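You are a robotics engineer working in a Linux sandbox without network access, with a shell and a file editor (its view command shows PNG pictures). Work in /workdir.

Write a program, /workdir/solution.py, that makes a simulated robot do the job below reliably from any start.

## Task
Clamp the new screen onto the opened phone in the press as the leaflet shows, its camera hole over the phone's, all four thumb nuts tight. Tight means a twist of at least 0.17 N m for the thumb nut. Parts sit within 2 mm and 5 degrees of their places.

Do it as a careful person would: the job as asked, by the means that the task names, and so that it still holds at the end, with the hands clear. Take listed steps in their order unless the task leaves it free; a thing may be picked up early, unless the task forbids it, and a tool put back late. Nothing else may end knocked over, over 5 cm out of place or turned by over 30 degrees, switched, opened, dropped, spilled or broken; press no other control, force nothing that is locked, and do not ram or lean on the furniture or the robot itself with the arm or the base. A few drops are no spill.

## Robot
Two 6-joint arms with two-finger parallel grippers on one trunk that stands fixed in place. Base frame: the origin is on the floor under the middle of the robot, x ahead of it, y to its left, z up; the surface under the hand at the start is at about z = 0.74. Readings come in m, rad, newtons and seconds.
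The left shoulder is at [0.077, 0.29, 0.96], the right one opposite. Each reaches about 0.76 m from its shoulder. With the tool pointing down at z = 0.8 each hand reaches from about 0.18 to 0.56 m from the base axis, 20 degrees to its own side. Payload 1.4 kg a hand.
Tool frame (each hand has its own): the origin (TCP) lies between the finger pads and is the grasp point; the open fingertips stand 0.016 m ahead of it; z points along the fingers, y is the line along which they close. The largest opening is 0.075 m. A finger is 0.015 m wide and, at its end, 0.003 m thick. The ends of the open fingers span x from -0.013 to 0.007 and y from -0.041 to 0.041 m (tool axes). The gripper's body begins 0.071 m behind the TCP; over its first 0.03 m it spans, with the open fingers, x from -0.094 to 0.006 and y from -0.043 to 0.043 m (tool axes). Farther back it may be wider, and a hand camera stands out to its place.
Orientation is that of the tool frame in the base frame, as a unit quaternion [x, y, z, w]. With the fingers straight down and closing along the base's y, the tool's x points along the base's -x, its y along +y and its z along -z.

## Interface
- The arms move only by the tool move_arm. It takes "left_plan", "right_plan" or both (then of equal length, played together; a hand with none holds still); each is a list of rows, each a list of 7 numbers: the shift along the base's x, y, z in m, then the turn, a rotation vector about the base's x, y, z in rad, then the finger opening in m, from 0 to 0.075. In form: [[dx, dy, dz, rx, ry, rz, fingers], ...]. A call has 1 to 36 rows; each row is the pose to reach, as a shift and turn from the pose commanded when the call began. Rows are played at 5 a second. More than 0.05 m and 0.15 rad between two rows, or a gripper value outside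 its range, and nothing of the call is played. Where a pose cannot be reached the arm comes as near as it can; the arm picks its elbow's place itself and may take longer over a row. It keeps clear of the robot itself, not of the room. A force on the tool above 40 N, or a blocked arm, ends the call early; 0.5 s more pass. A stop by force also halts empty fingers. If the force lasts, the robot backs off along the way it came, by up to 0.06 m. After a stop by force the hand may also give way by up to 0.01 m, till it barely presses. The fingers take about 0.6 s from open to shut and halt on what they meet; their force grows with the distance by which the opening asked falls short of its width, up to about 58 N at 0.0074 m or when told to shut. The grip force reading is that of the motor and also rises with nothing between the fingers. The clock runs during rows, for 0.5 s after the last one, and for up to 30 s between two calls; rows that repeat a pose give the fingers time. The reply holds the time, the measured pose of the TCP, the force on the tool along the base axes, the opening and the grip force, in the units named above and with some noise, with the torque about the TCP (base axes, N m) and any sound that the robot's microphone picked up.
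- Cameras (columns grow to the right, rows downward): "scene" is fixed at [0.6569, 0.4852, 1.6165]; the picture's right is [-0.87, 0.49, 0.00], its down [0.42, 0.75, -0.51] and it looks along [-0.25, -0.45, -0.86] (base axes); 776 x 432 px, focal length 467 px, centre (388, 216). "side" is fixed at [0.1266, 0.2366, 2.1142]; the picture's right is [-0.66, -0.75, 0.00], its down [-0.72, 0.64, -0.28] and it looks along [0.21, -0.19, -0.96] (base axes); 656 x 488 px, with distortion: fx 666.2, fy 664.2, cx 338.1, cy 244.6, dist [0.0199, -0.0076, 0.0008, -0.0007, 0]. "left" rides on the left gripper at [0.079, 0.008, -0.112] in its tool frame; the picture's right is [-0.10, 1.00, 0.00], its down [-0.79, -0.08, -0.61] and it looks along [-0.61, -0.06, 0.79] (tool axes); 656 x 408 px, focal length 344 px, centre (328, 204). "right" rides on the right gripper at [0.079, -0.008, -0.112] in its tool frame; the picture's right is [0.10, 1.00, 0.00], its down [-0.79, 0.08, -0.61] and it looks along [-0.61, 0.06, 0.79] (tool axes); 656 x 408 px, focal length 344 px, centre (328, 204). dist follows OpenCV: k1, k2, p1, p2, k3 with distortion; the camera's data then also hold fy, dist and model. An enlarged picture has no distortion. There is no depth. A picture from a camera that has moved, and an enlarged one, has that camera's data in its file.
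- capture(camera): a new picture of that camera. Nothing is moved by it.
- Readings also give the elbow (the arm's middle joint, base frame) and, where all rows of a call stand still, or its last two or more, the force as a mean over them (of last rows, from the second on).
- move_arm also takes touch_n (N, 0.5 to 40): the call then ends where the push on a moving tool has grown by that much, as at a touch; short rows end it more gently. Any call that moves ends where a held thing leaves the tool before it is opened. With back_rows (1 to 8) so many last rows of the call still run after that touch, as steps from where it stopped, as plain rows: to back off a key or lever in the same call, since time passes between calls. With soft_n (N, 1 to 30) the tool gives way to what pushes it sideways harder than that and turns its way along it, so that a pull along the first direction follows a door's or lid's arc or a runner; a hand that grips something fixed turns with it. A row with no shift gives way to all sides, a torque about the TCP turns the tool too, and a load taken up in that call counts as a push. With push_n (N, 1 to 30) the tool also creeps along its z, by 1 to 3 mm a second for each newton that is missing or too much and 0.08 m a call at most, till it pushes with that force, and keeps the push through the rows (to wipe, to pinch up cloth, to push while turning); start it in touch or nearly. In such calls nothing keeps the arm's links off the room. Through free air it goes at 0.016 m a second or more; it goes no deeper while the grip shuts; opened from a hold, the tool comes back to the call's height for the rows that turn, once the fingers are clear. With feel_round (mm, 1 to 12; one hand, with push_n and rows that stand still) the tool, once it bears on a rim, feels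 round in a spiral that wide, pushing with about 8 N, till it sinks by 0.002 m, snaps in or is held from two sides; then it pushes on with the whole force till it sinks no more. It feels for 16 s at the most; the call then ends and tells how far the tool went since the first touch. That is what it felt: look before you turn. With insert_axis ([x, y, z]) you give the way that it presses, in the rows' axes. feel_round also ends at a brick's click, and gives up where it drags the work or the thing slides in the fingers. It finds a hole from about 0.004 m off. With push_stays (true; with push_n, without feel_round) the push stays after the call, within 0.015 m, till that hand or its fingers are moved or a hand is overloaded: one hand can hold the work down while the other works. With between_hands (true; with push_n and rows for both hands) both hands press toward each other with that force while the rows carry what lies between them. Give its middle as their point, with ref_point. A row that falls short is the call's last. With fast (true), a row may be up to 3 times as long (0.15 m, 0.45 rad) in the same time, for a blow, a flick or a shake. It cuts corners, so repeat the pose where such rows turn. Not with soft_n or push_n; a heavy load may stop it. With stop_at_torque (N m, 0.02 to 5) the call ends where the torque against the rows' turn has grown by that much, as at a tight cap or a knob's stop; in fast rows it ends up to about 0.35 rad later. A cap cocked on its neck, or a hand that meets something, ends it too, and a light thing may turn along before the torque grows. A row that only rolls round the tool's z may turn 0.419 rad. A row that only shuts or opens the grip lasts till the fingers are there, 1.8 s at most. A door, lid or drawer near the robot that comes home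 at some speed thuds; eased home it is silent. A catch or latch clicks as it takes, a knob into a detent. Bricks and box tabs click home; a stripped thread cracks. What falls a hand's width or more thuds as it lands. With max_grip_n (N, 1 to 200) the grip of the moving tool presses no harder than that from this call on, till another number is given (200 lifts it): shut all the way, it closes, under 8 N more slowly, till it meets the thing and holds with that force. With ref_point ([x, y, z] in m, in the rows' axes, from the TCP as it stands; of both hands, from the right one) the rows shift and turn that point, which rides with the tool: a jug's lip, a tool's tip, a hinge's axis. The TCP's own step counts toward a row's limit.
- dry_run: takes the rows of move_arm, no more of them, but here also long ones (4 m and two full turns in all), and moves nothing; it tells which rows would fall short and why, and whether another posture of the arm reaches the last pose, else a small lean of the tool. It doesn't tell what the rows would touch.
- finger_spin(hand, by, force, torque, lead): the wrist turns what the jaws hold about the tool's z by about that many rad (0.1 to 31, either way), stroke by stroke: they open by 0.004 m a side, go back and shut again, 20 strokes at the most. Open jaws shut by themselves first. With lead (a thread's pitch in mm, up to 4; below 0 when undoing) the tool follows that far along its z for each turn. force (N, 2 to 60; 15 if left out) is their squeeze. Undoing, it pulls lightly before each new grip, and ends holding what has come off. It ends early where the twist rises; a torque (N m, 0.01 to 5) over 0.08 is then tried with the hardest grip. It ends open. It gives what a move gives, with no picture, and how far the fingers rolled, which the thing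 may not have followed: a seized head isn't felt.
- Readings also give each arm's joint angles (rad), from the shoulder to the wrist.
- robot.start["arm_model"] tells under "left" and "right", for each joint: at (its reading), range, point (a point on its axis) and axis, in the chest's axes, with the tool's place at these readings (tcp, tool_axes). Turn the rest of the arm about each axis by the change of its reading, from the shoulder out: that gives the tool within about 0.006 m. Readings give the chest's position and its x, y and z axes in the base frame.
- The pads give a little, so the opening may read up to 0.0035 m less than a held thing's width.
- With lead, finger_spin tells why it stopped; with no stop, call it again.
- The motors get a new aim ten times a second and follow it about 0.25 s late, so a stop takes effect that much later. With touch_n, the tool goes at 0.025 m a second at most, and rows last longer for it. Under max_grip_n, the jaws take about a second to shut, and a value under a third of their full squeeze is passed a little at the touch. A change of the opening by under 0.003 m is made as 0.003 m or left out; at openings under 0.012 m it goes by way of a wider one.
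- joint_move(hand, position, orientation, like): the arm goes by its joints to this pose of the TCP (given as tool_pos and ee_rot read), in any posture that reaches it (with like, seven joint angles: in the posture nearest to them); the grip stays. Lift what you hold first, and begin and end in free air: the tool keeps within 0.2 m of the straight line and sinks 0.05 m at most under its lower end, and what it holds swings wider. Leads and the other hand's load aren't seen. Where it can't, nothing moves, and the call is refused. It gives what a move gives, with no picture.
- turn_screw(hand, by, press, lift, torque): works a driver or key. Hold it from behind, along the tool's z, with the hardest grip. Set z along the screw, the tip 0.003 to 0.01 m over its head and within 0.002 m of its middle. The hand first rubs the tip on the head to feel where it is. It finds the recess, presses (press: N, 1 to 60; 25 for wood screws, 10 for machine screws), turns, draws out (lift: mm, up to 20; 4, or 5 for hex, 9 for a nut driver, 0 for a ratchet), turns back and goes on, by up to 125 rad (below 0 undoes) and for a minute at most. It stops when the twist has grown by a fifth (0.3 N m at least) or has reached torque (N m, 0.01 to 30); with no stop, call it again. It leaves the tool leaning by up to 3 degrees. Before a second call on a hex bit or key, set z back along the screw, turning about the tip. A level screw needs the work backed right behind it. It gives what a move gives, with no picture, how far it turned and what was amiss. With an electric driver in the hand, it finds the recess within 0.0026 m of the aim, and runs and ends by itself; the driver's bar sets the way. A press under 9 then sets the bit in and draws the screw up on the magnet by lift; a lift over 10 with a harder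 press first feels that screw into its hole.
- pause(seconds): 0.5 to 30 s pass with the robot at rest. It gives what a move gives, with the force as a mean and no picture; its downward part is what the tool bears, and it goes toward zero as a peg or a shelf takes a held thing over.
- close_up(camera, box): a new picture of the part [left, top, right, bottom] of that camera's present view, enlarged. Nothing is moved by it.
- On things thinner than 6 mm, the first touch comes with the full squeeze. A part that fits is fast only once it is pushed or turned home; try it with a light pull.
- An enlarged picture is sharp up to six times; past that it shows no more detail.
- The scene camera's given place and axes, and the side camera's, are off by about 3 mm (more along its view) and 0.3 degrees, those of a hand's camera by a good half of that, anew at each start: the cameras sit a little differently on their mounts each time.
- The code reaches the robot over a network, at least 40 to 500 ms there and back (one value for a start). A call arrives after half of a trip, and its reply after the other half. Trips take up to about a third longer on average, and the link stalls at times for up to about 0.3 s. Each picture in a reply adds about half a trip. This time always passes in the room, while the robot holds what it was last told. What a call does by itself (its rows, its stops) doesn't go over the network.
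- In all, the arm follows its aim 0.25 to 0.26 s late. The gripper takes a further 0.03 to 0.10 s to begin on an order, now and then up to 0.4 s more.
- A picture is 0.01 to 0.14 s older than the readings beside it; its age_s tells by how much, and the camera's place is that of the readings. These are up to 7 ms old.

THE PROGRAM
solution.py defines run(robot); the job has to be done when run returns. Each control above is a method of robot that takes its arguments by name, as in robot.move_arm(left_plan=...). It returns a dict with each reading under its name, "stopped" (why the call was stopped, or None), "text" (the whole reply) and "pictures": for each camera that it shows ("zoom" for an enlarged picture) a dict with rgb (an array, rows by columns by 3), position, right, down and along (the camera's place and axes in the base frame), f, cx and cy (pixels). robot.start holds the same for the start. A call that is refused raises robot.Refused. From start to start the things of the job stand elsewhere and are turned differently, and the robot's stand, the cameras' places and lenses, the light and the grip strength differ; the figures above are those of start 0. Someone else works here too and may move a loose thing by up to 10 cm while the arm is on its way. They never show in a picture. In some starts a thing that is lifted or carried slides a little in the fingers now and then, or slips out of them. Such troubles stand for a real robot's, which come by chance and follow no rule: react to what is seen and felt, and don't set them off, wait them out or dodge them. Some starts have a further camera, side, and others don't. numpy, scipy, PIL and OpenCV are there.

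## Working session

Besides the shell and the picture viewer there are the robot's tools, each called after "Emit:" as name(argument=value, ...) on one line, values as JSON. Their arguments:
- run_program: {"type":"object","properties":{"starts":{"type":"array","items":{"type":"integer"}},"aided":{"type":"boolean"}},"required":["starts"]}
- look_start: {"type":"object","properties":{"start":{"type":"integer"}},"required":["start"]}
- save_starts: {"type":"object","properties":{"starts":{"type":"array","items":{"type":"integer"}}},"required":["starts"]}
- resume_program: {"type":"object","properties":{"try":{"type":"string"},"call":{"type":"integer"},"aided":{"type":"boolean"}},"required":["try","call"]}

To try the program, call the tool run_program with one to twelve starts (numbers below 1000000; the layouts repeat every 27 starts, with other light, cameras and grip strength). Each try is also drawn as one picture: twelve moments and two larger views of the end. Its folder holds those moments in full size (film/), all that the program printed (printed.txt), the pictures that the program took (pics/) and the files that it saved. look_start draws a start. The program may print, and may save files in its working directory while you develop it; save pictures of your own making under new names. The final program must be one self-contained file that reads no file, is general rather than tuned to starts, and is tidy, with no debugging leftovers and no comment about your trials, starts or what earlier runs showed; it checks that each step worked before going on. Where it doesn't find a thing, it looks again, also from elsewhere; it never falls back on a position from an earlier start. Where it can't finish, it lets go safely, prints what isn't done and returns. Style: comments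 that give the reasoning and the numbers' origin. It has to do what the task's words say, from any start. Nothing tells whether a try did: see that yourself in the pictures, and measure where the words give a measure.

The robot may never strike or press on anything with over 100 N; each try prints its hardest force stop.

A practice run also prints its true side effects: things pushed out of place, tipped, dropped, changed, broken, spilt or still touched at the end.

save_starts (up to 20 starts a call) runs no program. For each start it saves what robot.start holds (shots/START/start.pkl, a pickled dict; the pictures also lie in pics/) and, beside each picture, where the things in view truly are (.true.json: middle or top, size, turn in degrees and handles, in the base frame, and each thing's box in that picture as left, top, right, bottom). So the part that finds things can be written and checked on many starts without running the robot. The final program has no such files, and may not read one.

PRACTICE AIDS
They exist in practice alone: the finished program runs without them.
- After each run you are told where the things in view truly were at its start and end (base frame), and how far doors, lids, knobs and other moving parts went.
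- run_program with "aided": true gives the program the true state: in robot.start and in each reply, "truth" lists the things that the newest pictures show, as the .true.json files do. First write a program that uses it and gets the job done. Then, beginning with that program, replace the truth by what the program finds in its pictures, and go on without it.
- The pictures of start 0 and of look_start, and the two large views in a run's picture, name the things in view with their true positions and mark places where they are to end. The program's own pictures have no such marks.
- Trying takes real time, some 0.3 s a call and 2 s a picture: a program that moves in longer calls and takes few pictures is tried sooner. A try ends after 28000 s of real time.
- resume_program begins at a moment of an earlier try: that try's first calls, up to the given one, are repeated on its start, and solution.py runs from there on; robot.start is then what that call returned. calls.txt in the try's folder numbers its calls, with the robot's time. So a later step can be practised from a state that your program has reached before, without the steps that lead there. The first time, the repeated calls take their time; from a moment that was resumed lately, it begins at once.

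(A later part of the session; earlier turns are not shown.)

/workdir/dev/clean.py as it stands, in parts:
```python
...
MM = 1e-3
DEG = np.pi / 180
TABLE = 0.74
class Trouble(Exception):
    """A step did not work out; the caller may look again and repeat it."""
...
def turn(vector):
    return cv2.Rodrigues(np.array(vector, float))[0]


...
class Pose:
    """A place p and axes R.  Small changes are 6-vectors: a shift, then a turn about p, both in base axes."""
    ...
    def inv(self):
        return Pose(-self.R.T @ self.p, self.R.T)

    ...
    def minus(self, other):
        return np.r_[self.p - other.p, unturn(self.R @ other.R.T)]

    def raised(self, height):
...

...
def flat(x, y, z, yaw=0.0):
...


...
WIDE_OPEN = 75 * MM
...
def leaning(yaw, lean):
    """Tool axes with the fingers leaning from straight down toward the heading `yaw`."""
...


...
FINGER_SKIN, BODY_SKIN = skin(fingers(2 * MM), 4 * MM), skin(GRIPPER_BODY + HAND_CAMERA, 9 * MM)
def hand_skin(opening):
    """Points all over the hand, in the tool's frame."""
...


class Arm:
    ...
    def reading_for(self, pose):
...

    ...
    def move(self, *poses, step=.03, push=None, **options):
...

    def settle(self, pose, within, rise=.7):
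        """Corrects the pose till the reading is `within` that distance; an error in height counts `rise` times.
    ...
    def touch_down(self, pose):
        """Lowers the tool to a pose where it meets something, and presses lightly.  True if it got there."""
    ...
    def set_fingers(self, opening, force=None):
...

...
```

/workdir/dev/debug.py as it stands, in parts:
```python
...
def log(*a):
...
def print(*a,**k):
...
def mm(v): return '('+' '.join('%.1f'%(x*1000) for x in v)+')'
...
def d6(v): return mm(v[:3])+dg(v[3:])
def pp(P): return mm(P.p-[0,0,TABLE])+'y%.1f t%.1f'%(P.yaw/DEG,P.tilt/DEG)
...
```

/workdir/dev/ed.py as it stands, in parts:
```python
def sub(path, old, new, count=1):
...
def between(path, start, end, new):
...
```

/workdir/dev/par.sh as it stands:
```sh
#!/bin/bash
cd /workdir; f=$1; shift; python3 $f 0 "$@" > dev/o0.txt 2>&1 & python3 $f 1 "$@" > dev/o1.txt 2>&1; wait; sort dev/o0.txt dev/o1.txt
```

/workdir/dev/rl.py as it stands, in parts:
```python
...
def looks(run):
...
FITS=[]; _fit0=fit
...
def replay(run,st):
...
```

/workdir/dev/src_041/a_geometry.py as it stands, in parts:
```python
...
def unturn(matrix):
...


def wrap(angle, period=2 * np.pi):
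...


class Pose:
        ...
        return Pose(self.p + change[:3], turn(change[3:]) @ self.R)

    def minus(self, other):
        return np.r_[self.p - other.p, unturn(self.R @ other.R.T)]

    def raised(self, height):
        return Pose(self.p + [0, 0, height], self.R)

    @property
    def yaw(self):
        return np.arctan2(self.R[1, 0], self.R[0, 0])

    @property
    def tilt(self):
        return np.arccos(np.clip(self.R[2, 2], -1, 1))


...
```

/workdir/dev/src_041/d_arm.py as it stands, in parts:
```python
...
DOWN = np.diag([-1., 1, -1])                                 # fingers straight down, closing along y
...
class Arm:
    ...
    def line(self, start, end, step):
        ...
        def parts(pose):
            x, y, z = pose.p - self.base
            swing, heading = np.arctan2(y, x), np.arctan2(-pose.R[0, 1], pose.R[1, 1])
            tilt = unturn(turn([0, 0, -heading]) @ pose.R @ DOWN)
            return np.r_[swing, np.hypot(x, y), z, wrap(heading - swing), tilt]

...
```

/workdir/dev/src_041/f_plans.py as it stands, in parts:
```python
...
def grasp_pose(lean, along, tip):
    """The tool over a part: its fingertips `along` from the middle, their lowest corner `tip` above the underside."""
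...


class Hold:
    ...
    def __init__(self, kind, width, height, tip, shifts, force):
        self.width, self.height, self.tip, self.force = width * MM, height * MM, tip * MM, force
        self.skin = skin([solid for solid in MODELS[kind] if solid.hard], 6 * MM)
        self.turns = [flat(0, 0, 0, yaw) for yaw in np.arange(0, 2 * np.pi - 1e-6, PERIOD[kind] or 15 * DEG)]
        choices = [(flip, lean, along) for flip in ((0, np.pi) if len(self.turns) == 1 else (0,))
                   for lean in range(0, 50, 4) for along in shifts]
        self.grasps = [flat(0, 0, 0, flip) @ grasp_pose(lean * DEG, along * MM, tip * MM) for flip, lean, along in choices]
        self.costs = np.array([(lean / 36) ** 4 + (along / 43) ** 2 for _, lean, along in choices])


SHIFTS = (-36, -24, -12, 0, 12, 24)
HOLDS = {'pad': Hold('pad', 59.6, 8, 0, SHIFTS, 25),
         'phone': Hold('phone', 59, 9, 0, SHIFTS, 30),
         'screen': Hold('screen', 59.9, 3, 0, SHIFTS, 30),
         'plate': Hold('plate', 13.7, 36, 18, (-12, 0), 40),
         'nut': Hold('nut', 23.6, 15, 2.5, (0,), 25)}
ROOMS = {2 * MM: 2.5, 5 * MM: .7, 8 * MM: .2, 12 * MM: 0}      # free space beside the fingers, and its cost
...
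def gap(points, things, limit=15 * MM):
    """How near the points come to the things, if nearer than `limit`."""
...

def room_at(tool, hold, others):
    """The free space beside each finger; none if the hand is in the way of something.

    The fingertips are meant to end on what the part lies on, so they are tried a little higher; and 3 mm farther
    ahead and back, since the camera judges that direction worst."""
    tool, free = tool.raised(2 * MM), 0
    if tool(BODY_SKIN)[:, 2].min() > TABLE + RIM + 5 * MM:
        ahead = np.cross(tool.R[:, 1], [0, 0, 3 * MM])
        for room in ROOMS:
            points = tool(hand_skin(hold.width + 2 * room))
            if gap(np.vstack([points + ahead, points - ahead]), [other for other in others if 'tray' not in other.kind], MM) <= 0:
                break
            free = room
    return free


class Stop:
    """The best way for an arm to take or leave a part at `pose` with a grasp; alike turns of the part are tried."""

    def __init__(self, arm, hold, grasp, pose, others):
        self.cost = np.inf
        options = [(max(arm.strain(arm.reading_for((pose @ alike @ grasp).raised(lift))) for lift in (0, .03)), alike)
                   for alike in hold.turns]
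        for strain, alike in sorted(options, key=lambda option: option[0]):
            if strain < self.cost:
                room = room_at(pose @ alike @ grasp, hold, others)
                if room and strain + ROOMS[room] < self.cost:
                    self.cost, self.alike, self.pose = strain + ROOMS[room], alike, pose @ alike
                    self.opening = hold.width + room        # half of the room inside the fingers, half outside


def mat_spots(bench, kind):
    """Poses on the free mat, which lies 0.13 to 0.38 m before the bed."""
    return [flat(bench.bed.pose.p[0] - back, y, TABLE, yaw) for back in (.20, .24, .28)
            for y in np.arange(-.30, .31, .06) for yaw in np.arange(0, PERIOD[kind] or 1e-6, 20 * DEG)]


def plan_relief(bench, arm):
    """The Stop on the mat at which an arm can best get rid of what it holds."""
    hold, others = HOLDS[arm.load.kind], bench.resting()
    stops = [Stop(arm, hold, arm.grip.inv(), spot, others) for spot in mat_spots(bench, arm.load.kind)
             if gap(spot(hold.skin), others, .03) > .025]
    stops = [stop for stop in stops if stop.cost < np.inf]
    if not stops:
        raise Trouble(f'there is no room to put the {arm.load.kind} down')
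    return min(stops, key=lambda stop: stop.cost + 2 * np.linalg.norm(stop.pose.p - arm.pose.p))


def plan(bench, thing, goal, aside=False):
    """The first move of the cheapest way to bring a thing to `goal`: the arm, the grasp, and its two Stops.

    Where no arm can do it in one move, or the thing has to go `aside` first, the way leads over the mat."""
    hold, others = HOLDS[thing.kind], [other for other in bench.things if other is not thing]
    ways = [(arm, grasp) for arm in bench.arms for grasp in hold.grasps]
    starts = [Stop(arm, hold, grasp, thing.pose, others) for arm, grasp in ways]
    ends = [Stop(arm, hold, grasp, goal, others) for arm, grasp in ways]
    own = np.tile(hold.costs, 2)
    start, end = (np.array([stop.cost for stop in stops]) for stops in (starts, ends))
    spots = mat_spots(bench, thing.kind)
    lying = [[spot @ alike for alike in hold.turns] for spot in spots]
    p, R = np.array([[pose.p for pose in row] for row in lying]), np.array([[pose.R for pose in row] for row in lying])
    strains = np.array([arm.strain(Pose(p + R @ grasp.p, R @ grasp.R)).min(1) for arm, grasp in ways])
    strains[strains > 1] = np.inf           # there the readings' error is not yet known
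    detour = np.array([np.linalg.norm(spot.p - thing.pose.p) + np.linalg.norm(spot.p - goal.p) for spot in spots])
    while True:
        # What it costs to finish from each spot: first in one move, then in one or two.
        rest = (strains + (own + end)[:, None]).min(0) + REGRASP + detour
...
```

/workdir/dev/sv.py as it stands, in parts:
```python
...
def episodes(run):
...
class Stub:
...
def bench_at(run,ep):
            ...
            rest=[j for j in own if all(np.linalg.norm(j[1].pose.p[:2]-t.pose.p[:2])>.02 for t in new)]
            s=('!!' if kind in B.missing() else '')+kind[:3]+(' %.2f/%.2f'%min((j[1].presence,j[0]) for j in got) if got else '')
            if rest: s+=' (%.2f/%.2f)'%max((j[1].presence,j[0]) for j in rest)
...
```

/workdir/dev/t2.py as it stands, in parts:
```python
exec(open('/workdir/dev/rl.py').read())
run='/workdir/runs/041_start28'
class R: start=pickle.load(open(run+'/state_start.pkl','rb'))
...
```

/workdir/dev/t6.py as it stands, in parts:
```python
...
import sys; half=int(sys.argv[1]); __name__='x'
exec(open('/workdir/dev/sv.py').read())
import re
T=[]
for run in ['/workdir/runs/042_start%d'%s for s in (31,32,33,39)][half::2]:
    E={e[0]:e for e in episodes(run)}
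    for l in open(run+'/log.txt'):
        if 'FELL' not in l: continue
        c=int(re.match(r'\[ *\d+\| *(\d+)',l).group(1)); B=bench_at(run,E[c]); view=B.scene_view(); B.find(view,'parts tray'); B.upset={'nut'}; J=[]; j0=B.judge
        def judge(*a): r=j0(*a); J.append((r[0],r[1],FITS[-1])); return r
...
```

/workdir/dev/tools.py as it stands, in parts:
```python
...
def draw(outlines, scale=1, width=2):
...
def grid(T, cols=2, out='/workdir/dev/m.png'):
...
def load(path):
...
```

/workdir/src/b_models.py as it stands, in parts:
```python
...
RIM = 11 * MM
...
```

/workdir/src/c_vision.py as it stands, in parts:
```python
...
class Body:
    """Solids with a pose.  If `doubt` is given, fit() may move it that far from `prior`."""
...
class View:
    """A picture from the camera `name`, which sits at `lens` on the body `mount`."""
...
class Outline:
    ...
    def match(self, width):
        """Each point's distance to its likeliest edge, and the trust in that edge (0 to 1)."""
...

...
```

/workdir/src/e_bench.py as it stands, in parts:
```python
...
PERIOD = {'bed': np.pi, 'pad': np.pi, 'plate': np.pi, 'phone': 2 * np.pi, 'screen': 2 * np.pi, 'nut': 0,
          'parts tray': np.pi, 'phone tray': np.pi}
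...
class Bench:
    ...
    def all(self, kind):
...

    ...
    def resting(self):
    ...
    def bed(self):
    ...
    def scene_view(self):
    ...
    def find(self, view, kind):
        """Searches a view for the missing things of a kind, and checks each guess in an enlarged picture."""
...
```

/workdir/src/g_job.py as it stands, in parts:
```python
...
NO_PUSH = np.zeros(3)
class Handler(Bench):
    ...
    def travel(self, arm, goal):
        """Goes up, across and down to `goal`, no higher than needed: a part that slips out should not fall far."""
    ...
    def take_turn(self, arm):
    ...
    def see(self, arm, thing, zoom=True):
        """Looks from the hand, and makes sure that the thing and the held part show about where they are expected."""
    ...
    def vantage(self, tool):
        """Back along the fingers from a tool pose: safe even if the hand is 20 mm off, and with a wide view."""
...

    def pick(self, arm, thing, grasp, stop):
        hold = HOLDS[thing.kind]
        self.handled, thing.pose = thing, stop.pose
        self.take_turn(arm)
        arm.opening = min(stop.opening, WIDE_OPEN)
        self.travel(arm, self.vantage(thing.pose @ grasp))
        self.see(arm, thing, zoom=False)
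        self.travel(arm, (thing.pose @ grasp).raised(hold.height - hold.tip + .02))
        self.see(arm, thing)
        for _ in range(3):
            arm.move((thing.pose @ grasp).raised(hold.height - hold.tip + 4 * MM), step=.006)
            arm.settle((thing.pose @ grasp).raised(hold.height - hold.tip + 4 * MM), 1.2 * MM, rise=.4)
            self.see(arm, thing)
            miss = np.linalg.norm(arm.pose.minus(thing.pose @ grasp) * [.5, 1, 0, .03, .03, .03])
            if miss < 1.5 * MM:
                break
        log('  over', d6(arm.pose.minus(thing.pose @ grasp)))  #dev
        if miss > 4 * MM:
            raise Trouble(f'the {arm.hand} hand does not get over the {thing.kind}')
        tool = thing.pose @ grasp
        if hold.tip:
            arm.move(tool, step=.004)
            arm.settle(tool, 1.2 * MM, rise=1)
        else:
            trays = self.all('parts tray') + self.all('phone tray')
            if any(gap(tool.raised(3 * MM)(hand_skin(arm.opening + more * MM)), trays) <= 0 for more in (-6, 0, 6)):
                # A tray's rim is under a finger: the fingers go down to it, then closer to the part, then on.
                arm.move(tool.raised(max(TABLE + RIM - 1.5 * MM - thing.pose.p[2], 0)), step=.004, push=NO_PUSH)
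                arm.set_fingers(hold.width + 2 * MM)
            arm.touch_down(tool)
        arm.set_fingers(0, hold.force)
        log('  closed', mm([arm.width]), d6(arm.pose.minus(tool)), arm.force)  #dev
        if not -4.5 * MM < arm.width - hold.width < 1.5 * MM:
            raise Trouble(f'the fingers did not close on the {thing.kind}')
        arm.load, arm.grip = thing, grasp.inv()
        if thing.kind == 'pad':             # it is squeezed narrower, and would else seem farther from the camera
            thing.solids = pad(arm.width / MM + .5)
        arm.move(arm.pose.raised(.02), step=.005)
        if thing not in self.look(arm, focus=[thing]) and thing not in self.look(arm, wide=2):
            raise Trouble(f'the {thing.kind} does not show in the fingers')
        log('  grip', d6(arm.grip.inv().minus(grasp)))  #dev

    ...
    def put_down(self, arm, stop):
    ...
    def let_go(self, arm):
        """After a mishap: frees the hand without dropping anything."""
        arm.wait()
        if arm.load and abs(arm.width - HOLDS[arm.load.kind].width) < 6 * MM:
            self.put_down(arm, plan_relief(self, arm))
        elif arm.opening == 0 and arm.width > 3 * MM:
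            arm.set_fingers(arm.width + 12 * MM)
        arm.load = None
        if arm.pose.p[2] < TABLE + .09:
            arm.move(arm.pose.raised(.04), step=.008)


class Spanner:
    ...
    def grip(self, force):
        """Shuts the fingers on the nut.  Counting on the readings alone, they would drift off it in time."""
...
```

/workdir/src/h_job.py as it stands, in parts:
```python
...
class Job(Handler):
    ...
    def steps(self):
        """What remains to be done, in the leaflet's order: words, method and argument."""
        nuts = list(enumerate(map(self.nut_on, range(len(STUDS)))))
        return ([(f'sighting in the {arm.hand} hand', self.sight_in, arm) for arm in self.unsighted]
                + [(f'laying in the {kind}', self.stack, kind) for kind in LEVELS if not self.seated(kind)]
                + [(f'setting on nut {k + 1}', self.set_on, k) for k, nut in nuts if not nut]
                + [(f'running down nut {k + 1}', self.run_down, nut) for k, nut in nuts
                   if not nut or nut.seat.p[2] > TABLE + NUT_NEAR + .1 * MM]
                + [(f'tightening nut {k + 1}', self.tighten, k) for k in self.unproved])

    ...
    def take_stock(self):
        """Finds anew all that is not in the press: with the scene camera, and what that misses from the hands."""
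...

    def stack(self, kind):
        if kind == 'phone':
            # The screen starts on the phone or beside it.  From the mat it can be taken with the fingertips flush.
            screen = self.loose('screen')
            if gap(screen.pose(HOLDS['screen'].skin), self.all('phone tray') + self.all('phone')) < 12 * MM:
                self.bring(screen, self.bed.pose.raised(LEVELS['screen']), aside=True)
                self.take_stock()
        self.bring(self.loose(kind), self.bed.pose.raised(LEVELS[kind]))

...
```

View /workdir/dev/m.png

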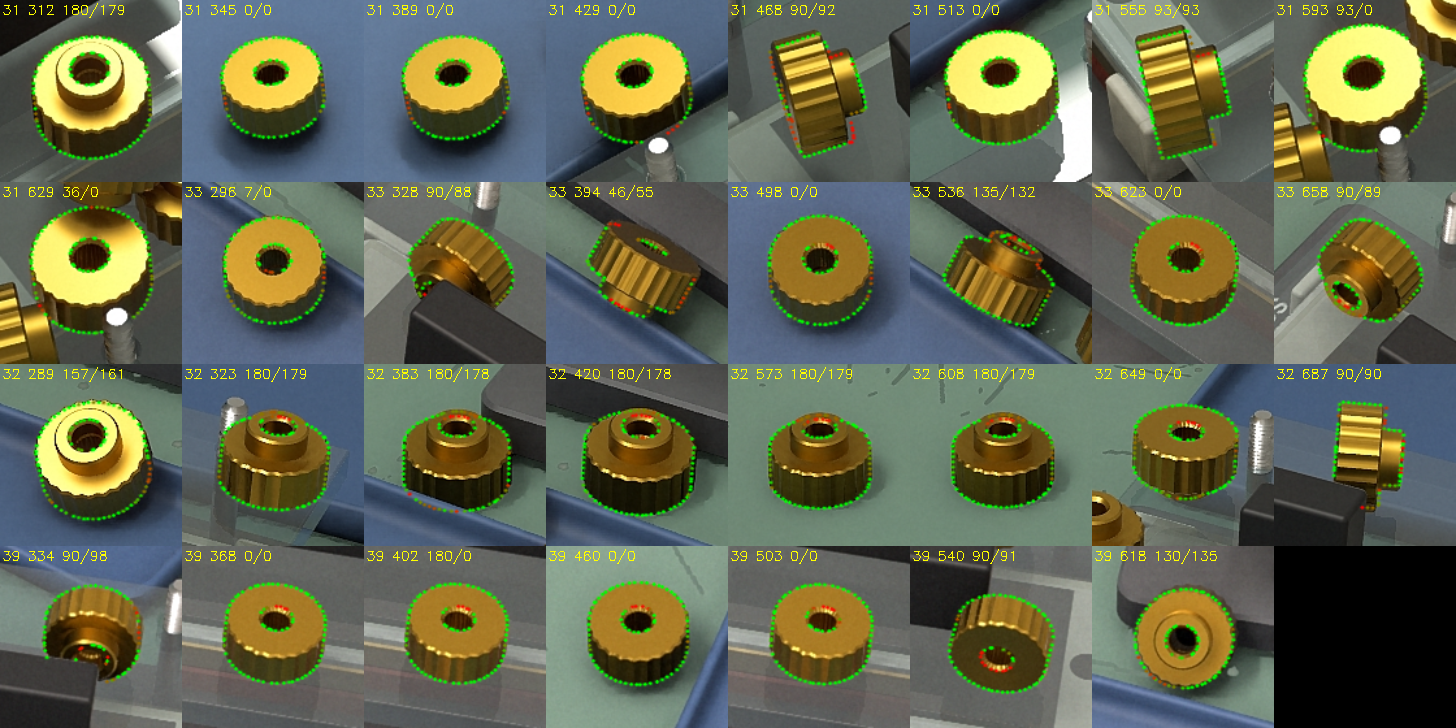

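```bash
cd /workdir && python3 - <<'E'
exec(open('/workdir/dev/ed.py').read())
sub('f_plans.py',"""        self.width, self.height, self.tip, self.force = width * MM, height * MM, tip * MM, force
""","""        self.width, self.height, self.tip, self.shifts, self.force = width * MM, height * MM, tip * MM, shifts, force
""")
between('f_plans.py',"def room_at(","def mat_spots",'''def room_at(tool, hold, others):
    """The free space beside each finger; none if the hand is in the way of something.

    The fingertips are meant to end on what the part lies on, so they are tried a little higher, the more so
    where they close on a slope; and 3 mm farther ahead and back, since the camera judges that direction worst."""
    free, ahead = 0, np.cross(tool.R[:, 1], [0, 0, 3 * MM])
    if tool(BODY_SKIN)[:, 2].min() > TABLE + RIM + 3 * MM:
        for room in ROOMS:
            points = tool.raised(2 * MM + abs(tool.R[2, 1]) * (room + 3 * MM))(hand_skin(hold.width + 2 * room))
            if gap(np.vstack([points + ahead, points - ahead]), [other for other in others if 'tray' not in other.kind], MM) <= 0:
                break
            free = room
    return free


class Stop:
    """The best way for an arm to take or leave a part at `pose` with a grasp, among the part's alike `turns`."""

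    def __init__(self, arm, hold, grasp, pose, others, turns=None):
        self.cost = np.inf
        options = [(max(arm.strain(arm.reading_for((pose @ alike @ grasp).raised(lift))) for lift in (0, .03)), alike)
                   for alike in turns or hold.turns]
        for strain, alike in sorted(options, key=lambda option: option[0]):
            if strain < self.cost:
                room = room_at(pose @ alike @ grasp, hold, others)
                if room and strain + ROOMS[room] < self.cost:
                    self.cost, self.pose = strain + ROOMS[room], pose @ alike
                    self.opening = hold.width + room        # half of the room inside the fingers, half outside


''')
between('f_plans.py',"def plan_relief","def plan(",'''def plan_relief(bench, arm, kind, grasp, attitude=Pose()):
    """The best Stop on the mat for a part that an arm holds with a grasp and is to leave in an attitude."""
    hold, others = HOLDS[kind], bench.resting()
    attitude = attitude.raised(-attitude(hold.skin)[:, 2].min())
    poses = [spot @ flat(0, 0, 0, yaw) @ attitude for spot in mat_spots(bench, 0) for yaw in np.arange(0, 360, 20) * DEG]
    tools = [pose @ grasp for pose in poses]
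    costs = [arm.strain(tool) + np.linalg.norm(tool.p - arm.pose.p) for tool in tools]
    for k in np.argsort(costs):
        if costs[k] < np.inf and gap(poses[k](hold.skin), others, .03) > .025:
            stop = Stop(arm, hold, grasp, poses[k], others, [Pose()])
            if stop.cost < np.inf:
                return stop
    raise Trouble(f'there is no room to put the {kind} down')


LEANS = np.arange(-32, 45, 4) * DEG         # beyond these the gripper's body or its camera would meet the table


def askew_grasps(thing):
    """Grasps for a part that leans or has tumbled, each with its cost.

    The fingers close across it as usual, but slope a fifth less than it does.  That takes the upper finger
    well past the edge even if the ground stops the lower one."""
    hold, gripped = HOLDS[thing.kind], thing.solids[0]
    for yaw in np.arange(0, 360, 15 if thing.kind == 'nut' else 180) * DEG:
        pose = thing.pose @ flat(0, 0, 0, yaw)
        slope, heading = np.arcsin(pose.R[2, 1]), np.arctan2(-pose.R[0, 1], pose.R[1, 1])
        axes = turn([0, 0, heading]) @ turn([.8 * slope, 0, 0])
        depth = min(gripped.high[2] - gripped.centre[2], 5 * MM) + .1 * abs(slope) * hold.width
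        for along in hold.shifts if thing.kind != 'nut' or abs(slope) < 8 * DEG else ():
            frame = Pose(pose([along * MM, 0, gripped.centre[2]]) - depth * axes[:, 2], axes)
            for lean in LEANS:
                yield thing.pose.inv() @ frame @ grasp_pose(lean, 0, 0), (along / 43) ** 2 + (lean - .2) ** 2


def plan_righting(bench, thing):
    """The arm, grasp and two Stops that lay a part that is askew on the mat, as nearly upright as one move can.

    It turns by the difference between two leans, 76 degrees at the most, and settles the last 15 by itself.
    So a nut that is upside down is first laid on its side."""
    hold, others = HOLDS[thing.kind], [other for other in bench.things if other is not thing]
    rests = {0: 0, 90 * DEG: 5, 180 * DEG: 10} if thing.kind == 'nut' else {0: 0}       # tilts at rest, and their costs
    ways = []
    for grasp, cost in askew_grasps(thing):
        attitudes = [Pose(R=leaning(0, lean) @ grasp.R.T) for lean in LEANS]
        ends = [(worse + 4 * abs(attitude.tilt - tilt), attitude) for attitude in attitudes
                for tilt, worse in rests.items() if abs(attitude.tilt - tilt) < 20 * DEG]
        for arm in bench.arms if ends else ():
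            start = Stop(arm, hold, grasp, thing.pose, others, [Pose()])
            end_cost, attitude = min(ends, key=lambda end: end[0])
            ways.append((cost + start.cost + end_cost, arm, grasp, start, attitude))
    for cost, arm, grasp, start, attitude in sorted(ways, key=lambda way: way[0])[:1]:
        if cost < np.inf:
            return arm, grasp, start, plan_relief(bench, arm, thing.kind, grasp, attitude)
    raise Trouble(f'no hand gets at the fallen {thing.kind}')


''')
between('f_plans.py',"def mat_spots","def plan_relief",'''def mat_spots(bench, period):
    """Poses on the free mat, which lies 0.13 to 0.38 m before the bed, turned by up to `period`."""
    return [flat(bench.bed.pose.p[0] - back, y, TABLE, yaw) for back in (.20, .24, .28)
            for y in np.arange(-.30, .31, .06) for yaw in np.arange(0, period or 1e-6, 20 * DEG)]


''')
sub('f_plans.py',"spots = mat_spots(bench, thing.kind)","spots = mat_spots(bench, PERIOD[thing.kind])")
sub('f_plans.py',"""    for cost, arm, grasp, start, attitude in sorted(ways, key=lambda way: way[0])[:1]:
        if cost < np.inf:
            return arm, grasp, start, plan_relief(bench, arm, thing.kind, grasp, attitude)
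    raise Trouble(f'no hand gets at the fallen {thing.kind}')
""","""    if all(way[0] == np.inf for way in ways):
        raise Trouble(f'no hand gets at the fallen {thing.kind}')
    _, arm, grasp, start, attitude = min(ways, key=lambda way: way[0])
    return arm, grasp, start, plan_relief(bench, arm, thing.kind, grasp, attitude)
""")
between('g_job.py',"    def pick(self","        arm.set_fingers(0, hold.force)",'''    def pick(self, arm, thing, grasp, stop):
        def above(more):
            """The tool with its fingertips that far over the part, square to the line along which they close."""
            tool = thing.pose @ grasp
            up = np.cross(np.cross(tool.R[:, 1], [0, 0, 1]), tool.R[:, 1])
            return Pose(tool.p + (hold.height - hold.tip + 8 * MM * askew + more) * up / np.linalg.norm(up), tool.R)

        hold, askew = HOLDS[thing.kind], thing.askew
        self.handled, thing.pose = thing, stop.pose
        self.take_turn(arm)
        arm.opening = min(stop.opening, WIDE_OPEN)
        self.travel(arm, self.vantage(thing.pose @ grasp))
        self.see(arm, thing, zoom=False)
        self.travel(arm, above(.02))
        self.see(arm, thing)
        for _ in range(3):
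            arm.move(above(4 * MM), step=.006)
            arm.settle(above(4 * MM), 1.2 * MM, rise=.4)
            self.see(arm, thing)
            off, across = arm.pose.minus(above(4 * MM)), arm.pose.R[:, 1]
            miss = np.linalg.norm([off[:3] @ across, .5 * off[:3] @ np.cross(across, [0, 0, 1]), *.03 * off[3:]])
            if miss < 1.5 * MM:
                break
        log('  over', d6(off))  #dev
        if miss > 4 * MM:
            raise Trouble(f'the {arm.hand} hand does not get over the {thing.kind}')
        tool = thing.pose @ grasp
        if hold.tip and not askew:
            arm.move(tool, step=.004)
            arm.settle(tool, 1.2 * MM, rise=1)
        else:
            trays = self.all('parts tray') + self.all('phone tray')
            if abs(across[2]) > .2:         # the ground stops the lower finger; closer to the part it gets farther
                arm.touch_down(tool)
                arm.set_fingers(hold.width + 2 * MM)
            elif any(gap(tool.raised(3 * MM)(hand_skin(arm.opening + more * MM)), trays) <= 0 for more in (-6, 0, 6)):
                # A tray's rim is under a finger: the fingers go down to it, then closer to the part, then on.
                lowest = tool(hand_skin(arm.opening))[:, 2].min()
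                arm.move(tool.raised(max(TABLE + RIM - 1.5 * MM - lowest, 0)), step=.004, push=NO_PUSH)
                arm.set_fingers(hold.width + 2 * MM)
            arm.touch_down(tool)
''')
sub('g_job.py',"arm.load, arm.grip = thing, grasp.inv()","arm.load, arm.grip = thing, arm.pose.inv() @ thing.pose if askew else grasp.inv()")
sub('g_job.py',"self.put_down(arm, plan_relief(self, arm))","self.put_down(arm, plan_relief(self, arm, arm.load.kind, arm.grip.inv(), Pose(R=arm.load.pose.R) if arm.load.askew else Pose()))")
sub('h_job.py',"""                + [(f'laying in the {kind}'""","""                + [(f'righting the {thing.kind}', self.right, thing) for thing in self.things if thing.askew]
                + [(f'laying in the {kind}'""")
sub('h_job.py',"    def stack(self, kind):",'''    def right(self, thing):
        arm, grasp, start, end = plan_righting(self, thing)
        log('right', thing.kind, pp(thing.pose), arm.hand, 'tool', pp(thing.pose @ grasp), 'c %.1f o%.0f' % (start.cost, start.opening / MM), '->', pp(end.pose), 'tool', pp(end.pose @ grasp), '%.1f' % end.cost)  #dev
        self.pick(arm, thing, grasp, start)
        self.put_down(arm, end)
        self.take_stock()

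    def stack(self, kind):''')
E
grep -n "alike" src/*.py | head -20; cat > dev/t7.py <<'E'
# plans the righting of the tumbled nuts that were recorded
import sys; half=int(sys.argv[1]); __name__='x'
exec(open('/workdir/dev/sv.py').read())
import re
def lean(P): return np.degrees(np.arctan2(-np.cross(P.R[:,1],[0,0,1])@-P.R[:,2],-P.R[2,2]))
for run in ['/workdir/runs/042_start%d'%s for s in (31,32,33,39)][half::2]:
    E={e[0]:e for e in episodes(run)}
    for l in open(run+'/log.txt'):
        if 'FELL' not in l or "'tilt', 0," in l.split('), (')[0]: continue
        c=int(re.match(r'\[ *\d+\| *(\d+)',l).group(1)); B=bench_at(run,E[c]); view=B.scene_view(); B.find(view,'parts tray'); B.upset={'nut'}; B.find(view,'nut')
        for t in [t for t in B.things if t.askew][:1]:
            t0=time.time(); out=[]; old=t.pose
            for k in range(4):
                try: arm,g,a,b=plan_righting(B,t)
                except Trouble as e: out.append(str(e)); break
                out.append('%s t%.0f lean %.0f c%.1f o%.0f -> t%.0f lean %.0f c%.1f'%(arm.hand[0],t.pose.tilt/DEG,lean(t.pose@g),a.cost,a.opening/MM,b.pose.tilt/DEG,lean(b.pose@g),b.cost))
                tl=b.pose.tilt; want=round(tl/(90*DEG))*90*DEG; ax=np.cross([0,0,1],b.pose.R[:,2]); R=turn(ax/np.linalg.norm(ax)*(want-tl))@b.pose.R
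                P=Pose(b.pose.p,R); t.pose=P.raised(TABLE-P(HOLDS['nut'].skin)[:,2].min())
                if not t.askew: break
            print(run[-2:],'%4d'%c,mm(old.p-B.bed.pose.p),' | '.join(out),'%.0fs'%(time.time()-t0),flush=True)
E
export OMP_NUM_THREADS=1 OPENBLAS_NUM_THREADS=1; time dev/par.sh dev/t7.py
```

```text
src/e_bench.py:8:RIVALS = {'screen': 'phone', 'parts tray': 'phone tray', 'phone tray': 'parts tray'}     # look-alikes
src/e_bench.py:173:            # Both of the bed's ends look alike; the leaflet has the camera holes at the far one.
src/f_plans.py:66:    """The best way for an arm to take or leave a part at `pose` with a grasp, among the part's alike `turns`."""
src/f_plans.py:70:        options = [(max(arm.strain(arm.reading_for((pose @ alike @ grasp).raised(lift))) for lift in (0, .03)), alike)
src/f_plans.py:71:                   for alike in turns or hold.turns]
src/f_plans.py:72:        for strain, alike in sorted(options, key=lambda option: option[0]):
src/f_plans.py:74:                room = room_at(pose @ alike @ grasp, hold, others)
src/f_plans.py:76:                    self.cost, self.pose = strain + ROOMS[room], pose @ alike
src/f_plans.py:154:    lying = [[spot @ alike for alike in hold.turns] for spot in spots]
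31  312 (10.1 28.4 60.6) l t179 lean 44 c0.0 o36 -> t103 lean -32 c0.1 | r t90 lean 44 c0.0 o36 -> t14 lean -32 c0.0 2s
31  468 (10.4 28.3 61.2) l t179 lean 44 c0.0 o36 -> t104 lean -32 c0.0 | r t90 lean 44 c0.0 o36 -> t14 lean -32 c0.0 2s
31  555 (10.6 27.9 60.9) l t179 lean 44 c0.0 o36 -> t103 lean -32 c0.0 | r t90 lean 44 c0.0 o36 -> t14 lean -32 c0.0 2s
31  593 (10.6 28.0 60.7) l t179 lean 44 c2.5 o26 -> t104 lean -32 c0.0 | l t90 lean 44 c0.3 o36 -> t14 lean -32 c0.0 1s
31  629 (9.9 28.1 61.1) l t179 lean 44 c2.5 o26 -> t104 lean -32 c0.0 | r t90 lean 44 c0.0 o36 -> t14 lean -32 c0.0 2s
32  289 (-35.1 -104.7 15.0) l t161 lean 32 c0.8 o36 -> t97 lean -32 c0.0 | r t90 lean 44 c0.0 o36 -> t14 lean -32 c0.0 1s
32  323 (-35.0 -105.0 15.2) l t160 lean 32 c0.9 o36 -> t96 lean -32 c0.1 | r t90 lean 44 c0.0 o36 -> t14 lean -32 c0.0 1s
32  383 (-34.8 -105.9 15.7) l t159 lean 32 c0.9 o36 -> t96 lean -32 c0.1 | r t90 lean 44 c0.0 o36 -> t14 lean -32 c0.0 1s
32  420 (-35.0 -106.7 15.4) l t159 lean 36 c1.1 o29 -> t91 lean -32 c0.1 | r t90 lean 44 c0.0 o36 -> t14 lean -32 c0.0 1s
32  491 (-35.0 -106.5 15.3) l t159 lean 32 c0.9 o36 -> t96 lean -32 c0.0 | r t90 lean 44 c0.0 o36 -> t14 lean -32 c0.0 1s
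32  573 (-35.0 -106.8 15.3) l t159 lean 32 c0.9 o36 -> t96 lean -32 c0.0 | r t90 lean 44 c0.0 o36 -> t14 lean -32 c0.0 1s
32  608 (-35.0 -106.9 15.3) l t159 lean 32 c0.8 o36 -> t96 lean -32 c0.0 | r t90 lean 44 c0.0 o36 -> t14 lean -32 c0.0 1s
32  687 (-35.0 -106.9 15.4) l t159 lean 32 c0.9 o36 -> t96 lean -32 c0.0 | l t90 lean 12 c0.0 o36 -> t90 lean 12 c0.0 | l t90 lean 12 c0.0 o36 -> t90 lean 12 c0.0 | l t90 lean 12 c0.0 o36 -> t90 lean 12 c0.0 2s
33  328 (-27.6 6.9 60.5) no hand gets at the fallen nut 0s
33  394 (-27.6 6.9 60.5) no hand gets at the fallen nut 0s
33  536 (-29.0 9.1 57.4) l t87 lean 44 c0.3 o36 -> t11 lean -32 c0.0 0s
33  658 (61.5 34.0 60.7) l t179 lean 44 c0.1 o36 -> t105 lean -32 c0.0 | r t90 lean 44 c0.0 o36 -> t14 lean -32 c0.0 1s
39  334 (22.7 24.1 53.7) l t98 lean 44 c0.4 o36 -> t90 lean 36 c0.0 | l t90 lean 44 c0.0 o36 -> t14 lean -32 c0.0 1s
39  402 (-2.9 -65.7 29.9) no hand gets at the fallen nut 1s
39  540 (-3.0 -65.4 29.5) no hand gets at the fallen nut 1s
39  618 (-3.0 -65.5 29.6) no hand gets at the fallen nut 1s
real	1m8.892s
user	2m0.884s
sys	0m1.346s
```

```bash
cd /workdir && python3 - <<'E'
exec(open('/workdir/dev/ed.py').read())
sub('a_geometry.py',"""    @property
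    def tilt(self):""",'''    @property
    def heading(self):
        """The level direction square to y: for a tool, the way in which its fingers lean."""
        return np.arctan2(-self.R[0, 1], self.R[1, 1])

    @property
    def tilt(self):''')
sub('d_arm.py',"""            swing, heading = np.arctan2(y, x), np.arctan2(-pose.R[0, 1], pose.R[1, 1])
            tilt = unturn(turn([0, 0, -heading]) @ pose.R @ DOWN)
            return np.r_[swing, np.hypot(x, y), z, wrap(heading - swing), tilt]""","""            swing, tilt = np.arctan2(y, x), unturn(turn([0, 0, -pose.heading]) @ pose.R @ DOWN)
            return np.r_[swing, np.hypot(x, y), z, wrap(pose.heading - swing), tilt]""")
sub('f_plans.py',"""        slope, heading = np.arcsin(pose.R[2, 1]), np.arctan2(-pose.R[0, 1], pose.R[1, 1])
        axes = turn([0, 0, heading]) @ turn([.8 * slope, 0, 0])""","""        slope = np.arcsin(pose.R[2, 1])
        axes = turn([0, 0, pose.heading]) @ turn([.8 * slope, 0, 0])""")
sub('f_plans.py',"""LEANS = np.arange(-32, 45, 4) * DEG         # beyond these the gripper's body or its camera would meet the table


""","")
sub('f_plans.py',"SHIFTS = (","LEANS = np.arange(-32, 45, 4) * DEG         # beyond these the gripper's body or its camera would meet the table\nSHIFTS = (")
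sub('f_plans.py',"""    for k in np.argsort(costs):""","""    if attitude.tilt > 45 * DEG:            # it will have to be turned further from there, which takes a strong lean
        costs += np.max([[arm.strain(Pose(tool.p, leaning(tool.heading, lean))) for tool in tools] for lean in LEANS[[0, -1]]], 0)
    for k in np.argsort(costs):""")
sub('f_plans.py',"costs = [arm.strain(tool) + np.linalg.norm(tool.p - arm.pose.p) for tool in tools]","costs = np.array([arm.strain(tool) + np.linalg.norm(tool.p - arm.pose.p) for tool in tools])")
E
cat > dev/t8.py <<'E'
__name__='x'
exec(open('/workdir/dev/sv.py').read())
run='/workdir/runs/041_start28'; T=[]
E=[e for e in episodes(run) if e[0]>91]; print([e[0] for e in E][:8])
L=[s for s in looks(run) if s['call']>91][:6]
def show(B,view,name):
    B.things=[t for t in B.things if t.kind!='pad']; B.upset={'pad'}; J=[]; j0=B.judge
    def judge(*a): r=j0(*a); J.append((r[0],r[1],FITS[-1],a[3])); return r
    B.judge=judge; t0=time.time(); B.find(view,'pad'); m,t,o,lie=max(J,key=lambda j:j[0])
    print(name,'%.2f/%.2f'%(t.presence,m),lie,pp(t.pose),t.pose.R[:,2],'found' if t in B.things else 'no',sorted('%.2f'%j[1].presence for j in J)[-3:],'%.0fs'%(time.time()-t0)); T.extend(draw([o]))
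    if t in B.things:
        arm,g,a,b=plan_righting(B,t); print('   ',arm.hand,pp(t.pose@g),a.cost,a.opening,pp(b.pose),b.cost)
B=bench_at(run,E[0]); v=B.scene_view(); B.find(v,'parts tray'); B.find(v,'plate'); show(B,v,'scene')
for st in L:
    B,arm,t,shown=replay(run,st); p=pic(run,st['call']); B.robot=Stub(run,E[0][1],[]); B.robot.scene=p
    B.robot.zooms=[pic(run,c) for c in range(st['call']+2,st['call']+6)]; B.robot.zooms=[z for z in B.robot.zooms if z['rgb'].shape==p['rgb'].shape]
    show(B,View(p,Body([],arm.pose),arm.lens,arm.hand),arm.hand)
grid(T[:6],3)
E
python3 dev/t8.py
```

```text
[95, 133, 147, 161, 175, 189, 203, 216]
scene 0.98/1.45 leaning (528.6 -239.7 33.5)y-179.8 t39.3 [ 0.   -0.63  0.77] found ['0.71', '0.98', '0.98'] 4s
    right (525.2 -246.5 43.5)y169.6 t143.3 0.03794475333419616 0.0716 (306.7 -300.0 4.2)y-100.0 t7.9 0.0039184356772047745
left 0.89/1.31 leaning (570.5 -284.4 6.6)y76.9 t31.3 [-0.09 -0.51  0.85] found ['0.52', '0.77', '0.89'] 1s
    right (565.5 -307.1 8.8)y77.6 t175.9 0.4371628527623868 0.0716 (306.6 -300.0 0.8)y99.9 t0.7 0.0037951255523978994
right 0.37/0.51 leaning (522.9 -239.5 24.0)y176.7 t34.0 [ 0.21 -0.52  0.83] no ['0.19', '0.26', '0.37'] 3s
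left 0.14/0.24 flat (479.9 -19.6 13.8)y0.2 t0.0 [-0.  0.  1.] no ['0.16', '0.16', '0.18'] 3s
right 0.94/1.17 leaning (556.5 -235.5 12.0)y179.2 t57.4 [ 0.02 -0.84  0.54] found ['0.55', '0.86', '0.94'] 4sTraceback (most recent call last):
  File "/workdir/dev/t8.py", line 17, in <module>
    show(B,View(p,Body([],arm.pose),arm.lens,arm.hand),arm.hand)
    ~~~~^^^^^^^^^^^^^^^^^^^^^^^^^^^^^^^^^^^^^^^^^^^^^^^^^^^^^^^^
  File "/workdir/dev/t8.py", line 12, in show
    arm,g,a,b=plan_righting(B,t); print('   ',arm.hand,pp(t.pose@g),a.cost,a.opening,pp(b.pose),b.cost)
              ~~~~~~~~~~~~~^^^^^
  File "/workdir/src/f_plans.py", line 138, in plan_righting
    raise Trouble(f'no hand gets at the fallen {thing.kind}')
x.Trouble: no hand gets at the fallen pad
```

View /workdir/dev/m.png

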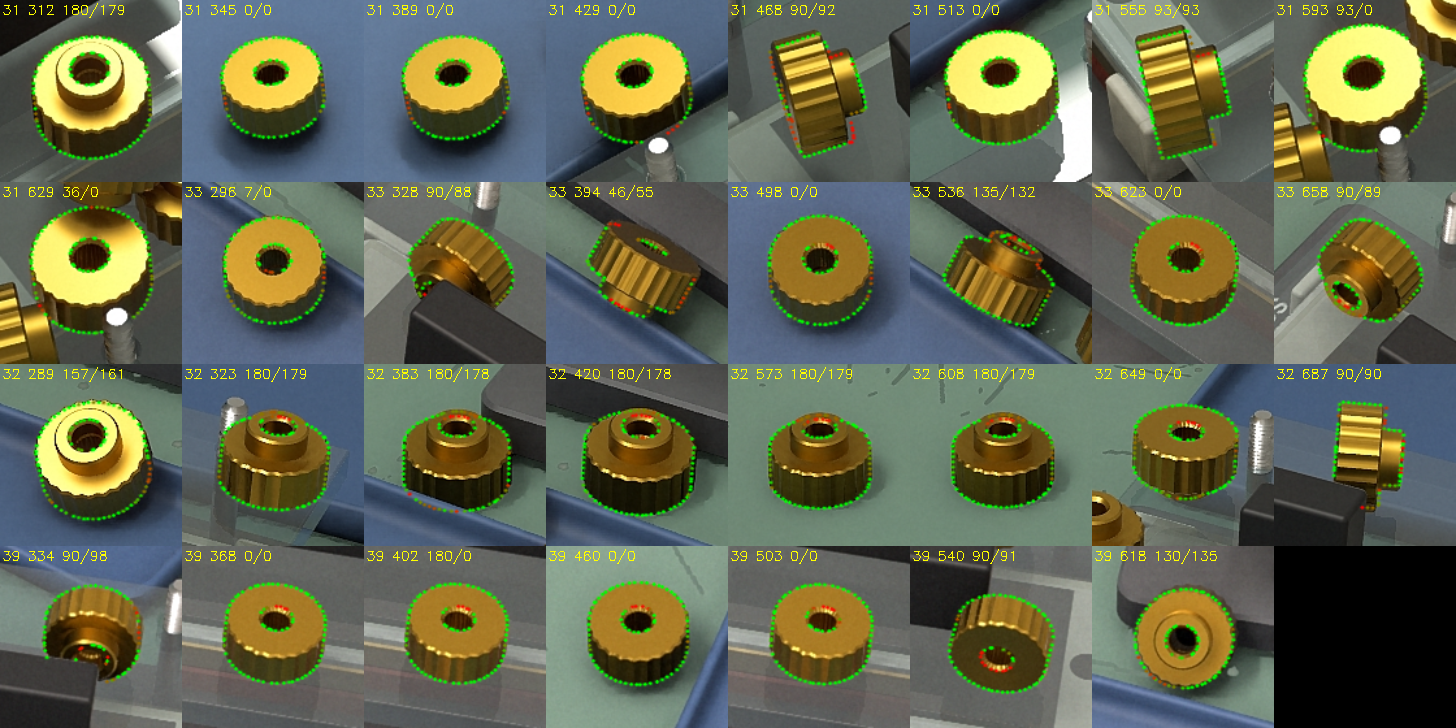

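```bash
cd /workdir; ls; ls src dev | head -150; wc -l src/*.py; ls runs | tail -20
```

```text
__pycache__
dev
pics
runs
shots
solution.py
src
start0
dev:
__pycache__
an1.py
an10.py
an11.py
an12.py
an2.py
an3.py
an4.py
an5.py
an6.py
an7.py
an8.pkl
an8.py
an9.py
base.py
build.sh
cal.py
cat2.py
cl1.py
cl_0.pkl
cl_1.pkl
clean.py
debug.py
dims.pkl
drop.py
ed.py
err0.pkl
full.py
kin.py
lib.py
m.png
m2.png
mkdrop.sh
mont.py
o0.txt
o1.txt
o2.txt
p1.py
p2.py
p3.py
p4.py
par.sh
plot.py
pres1.py
pres2.py
pres3.py
pres4.py
pres_0.pkl
pres_1.pkl
rl.py
scenes0.png
scenes1.png
scenes2.png
scenes3.png
slips.py
src_037
src_041
src_before_job
summ.py
sv.py
sv_before.txt
t1.py
t2.py
t3.py
t4.py
t5.py
t6.py
t7.py
t8.py
tools.py
tri.py
v.py
vis.py
vv.py
x1.py
x10.py
x2.py
x3.py
x4.py
x5.py
x6.py
x7.py
x8.py
x9.py

src:
a_geometry.py
b_models.py
c_vision.py
d_arm.py
e_bench.py
f_plans.py
g_job.py
h_job.py
   88 src/a_geometry.py
  137 src/b_models.py
  333 src/c_vision.py
  249 src/d_arm.py
  257 src/e_bench.py
  197 src/f_plans.py
  304 src/g_job.py
  156 src/h_job.py
 1721 total
039_start4
039_start5
039_start6
039_start8
040_start18
041_start28
041_start29
041_start30
041_start34
041_start35
041_start36
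041_start38
041_start40
041_start43
041_start45
042_start31
042_start32
042_start33
042_start37
042_start39
```

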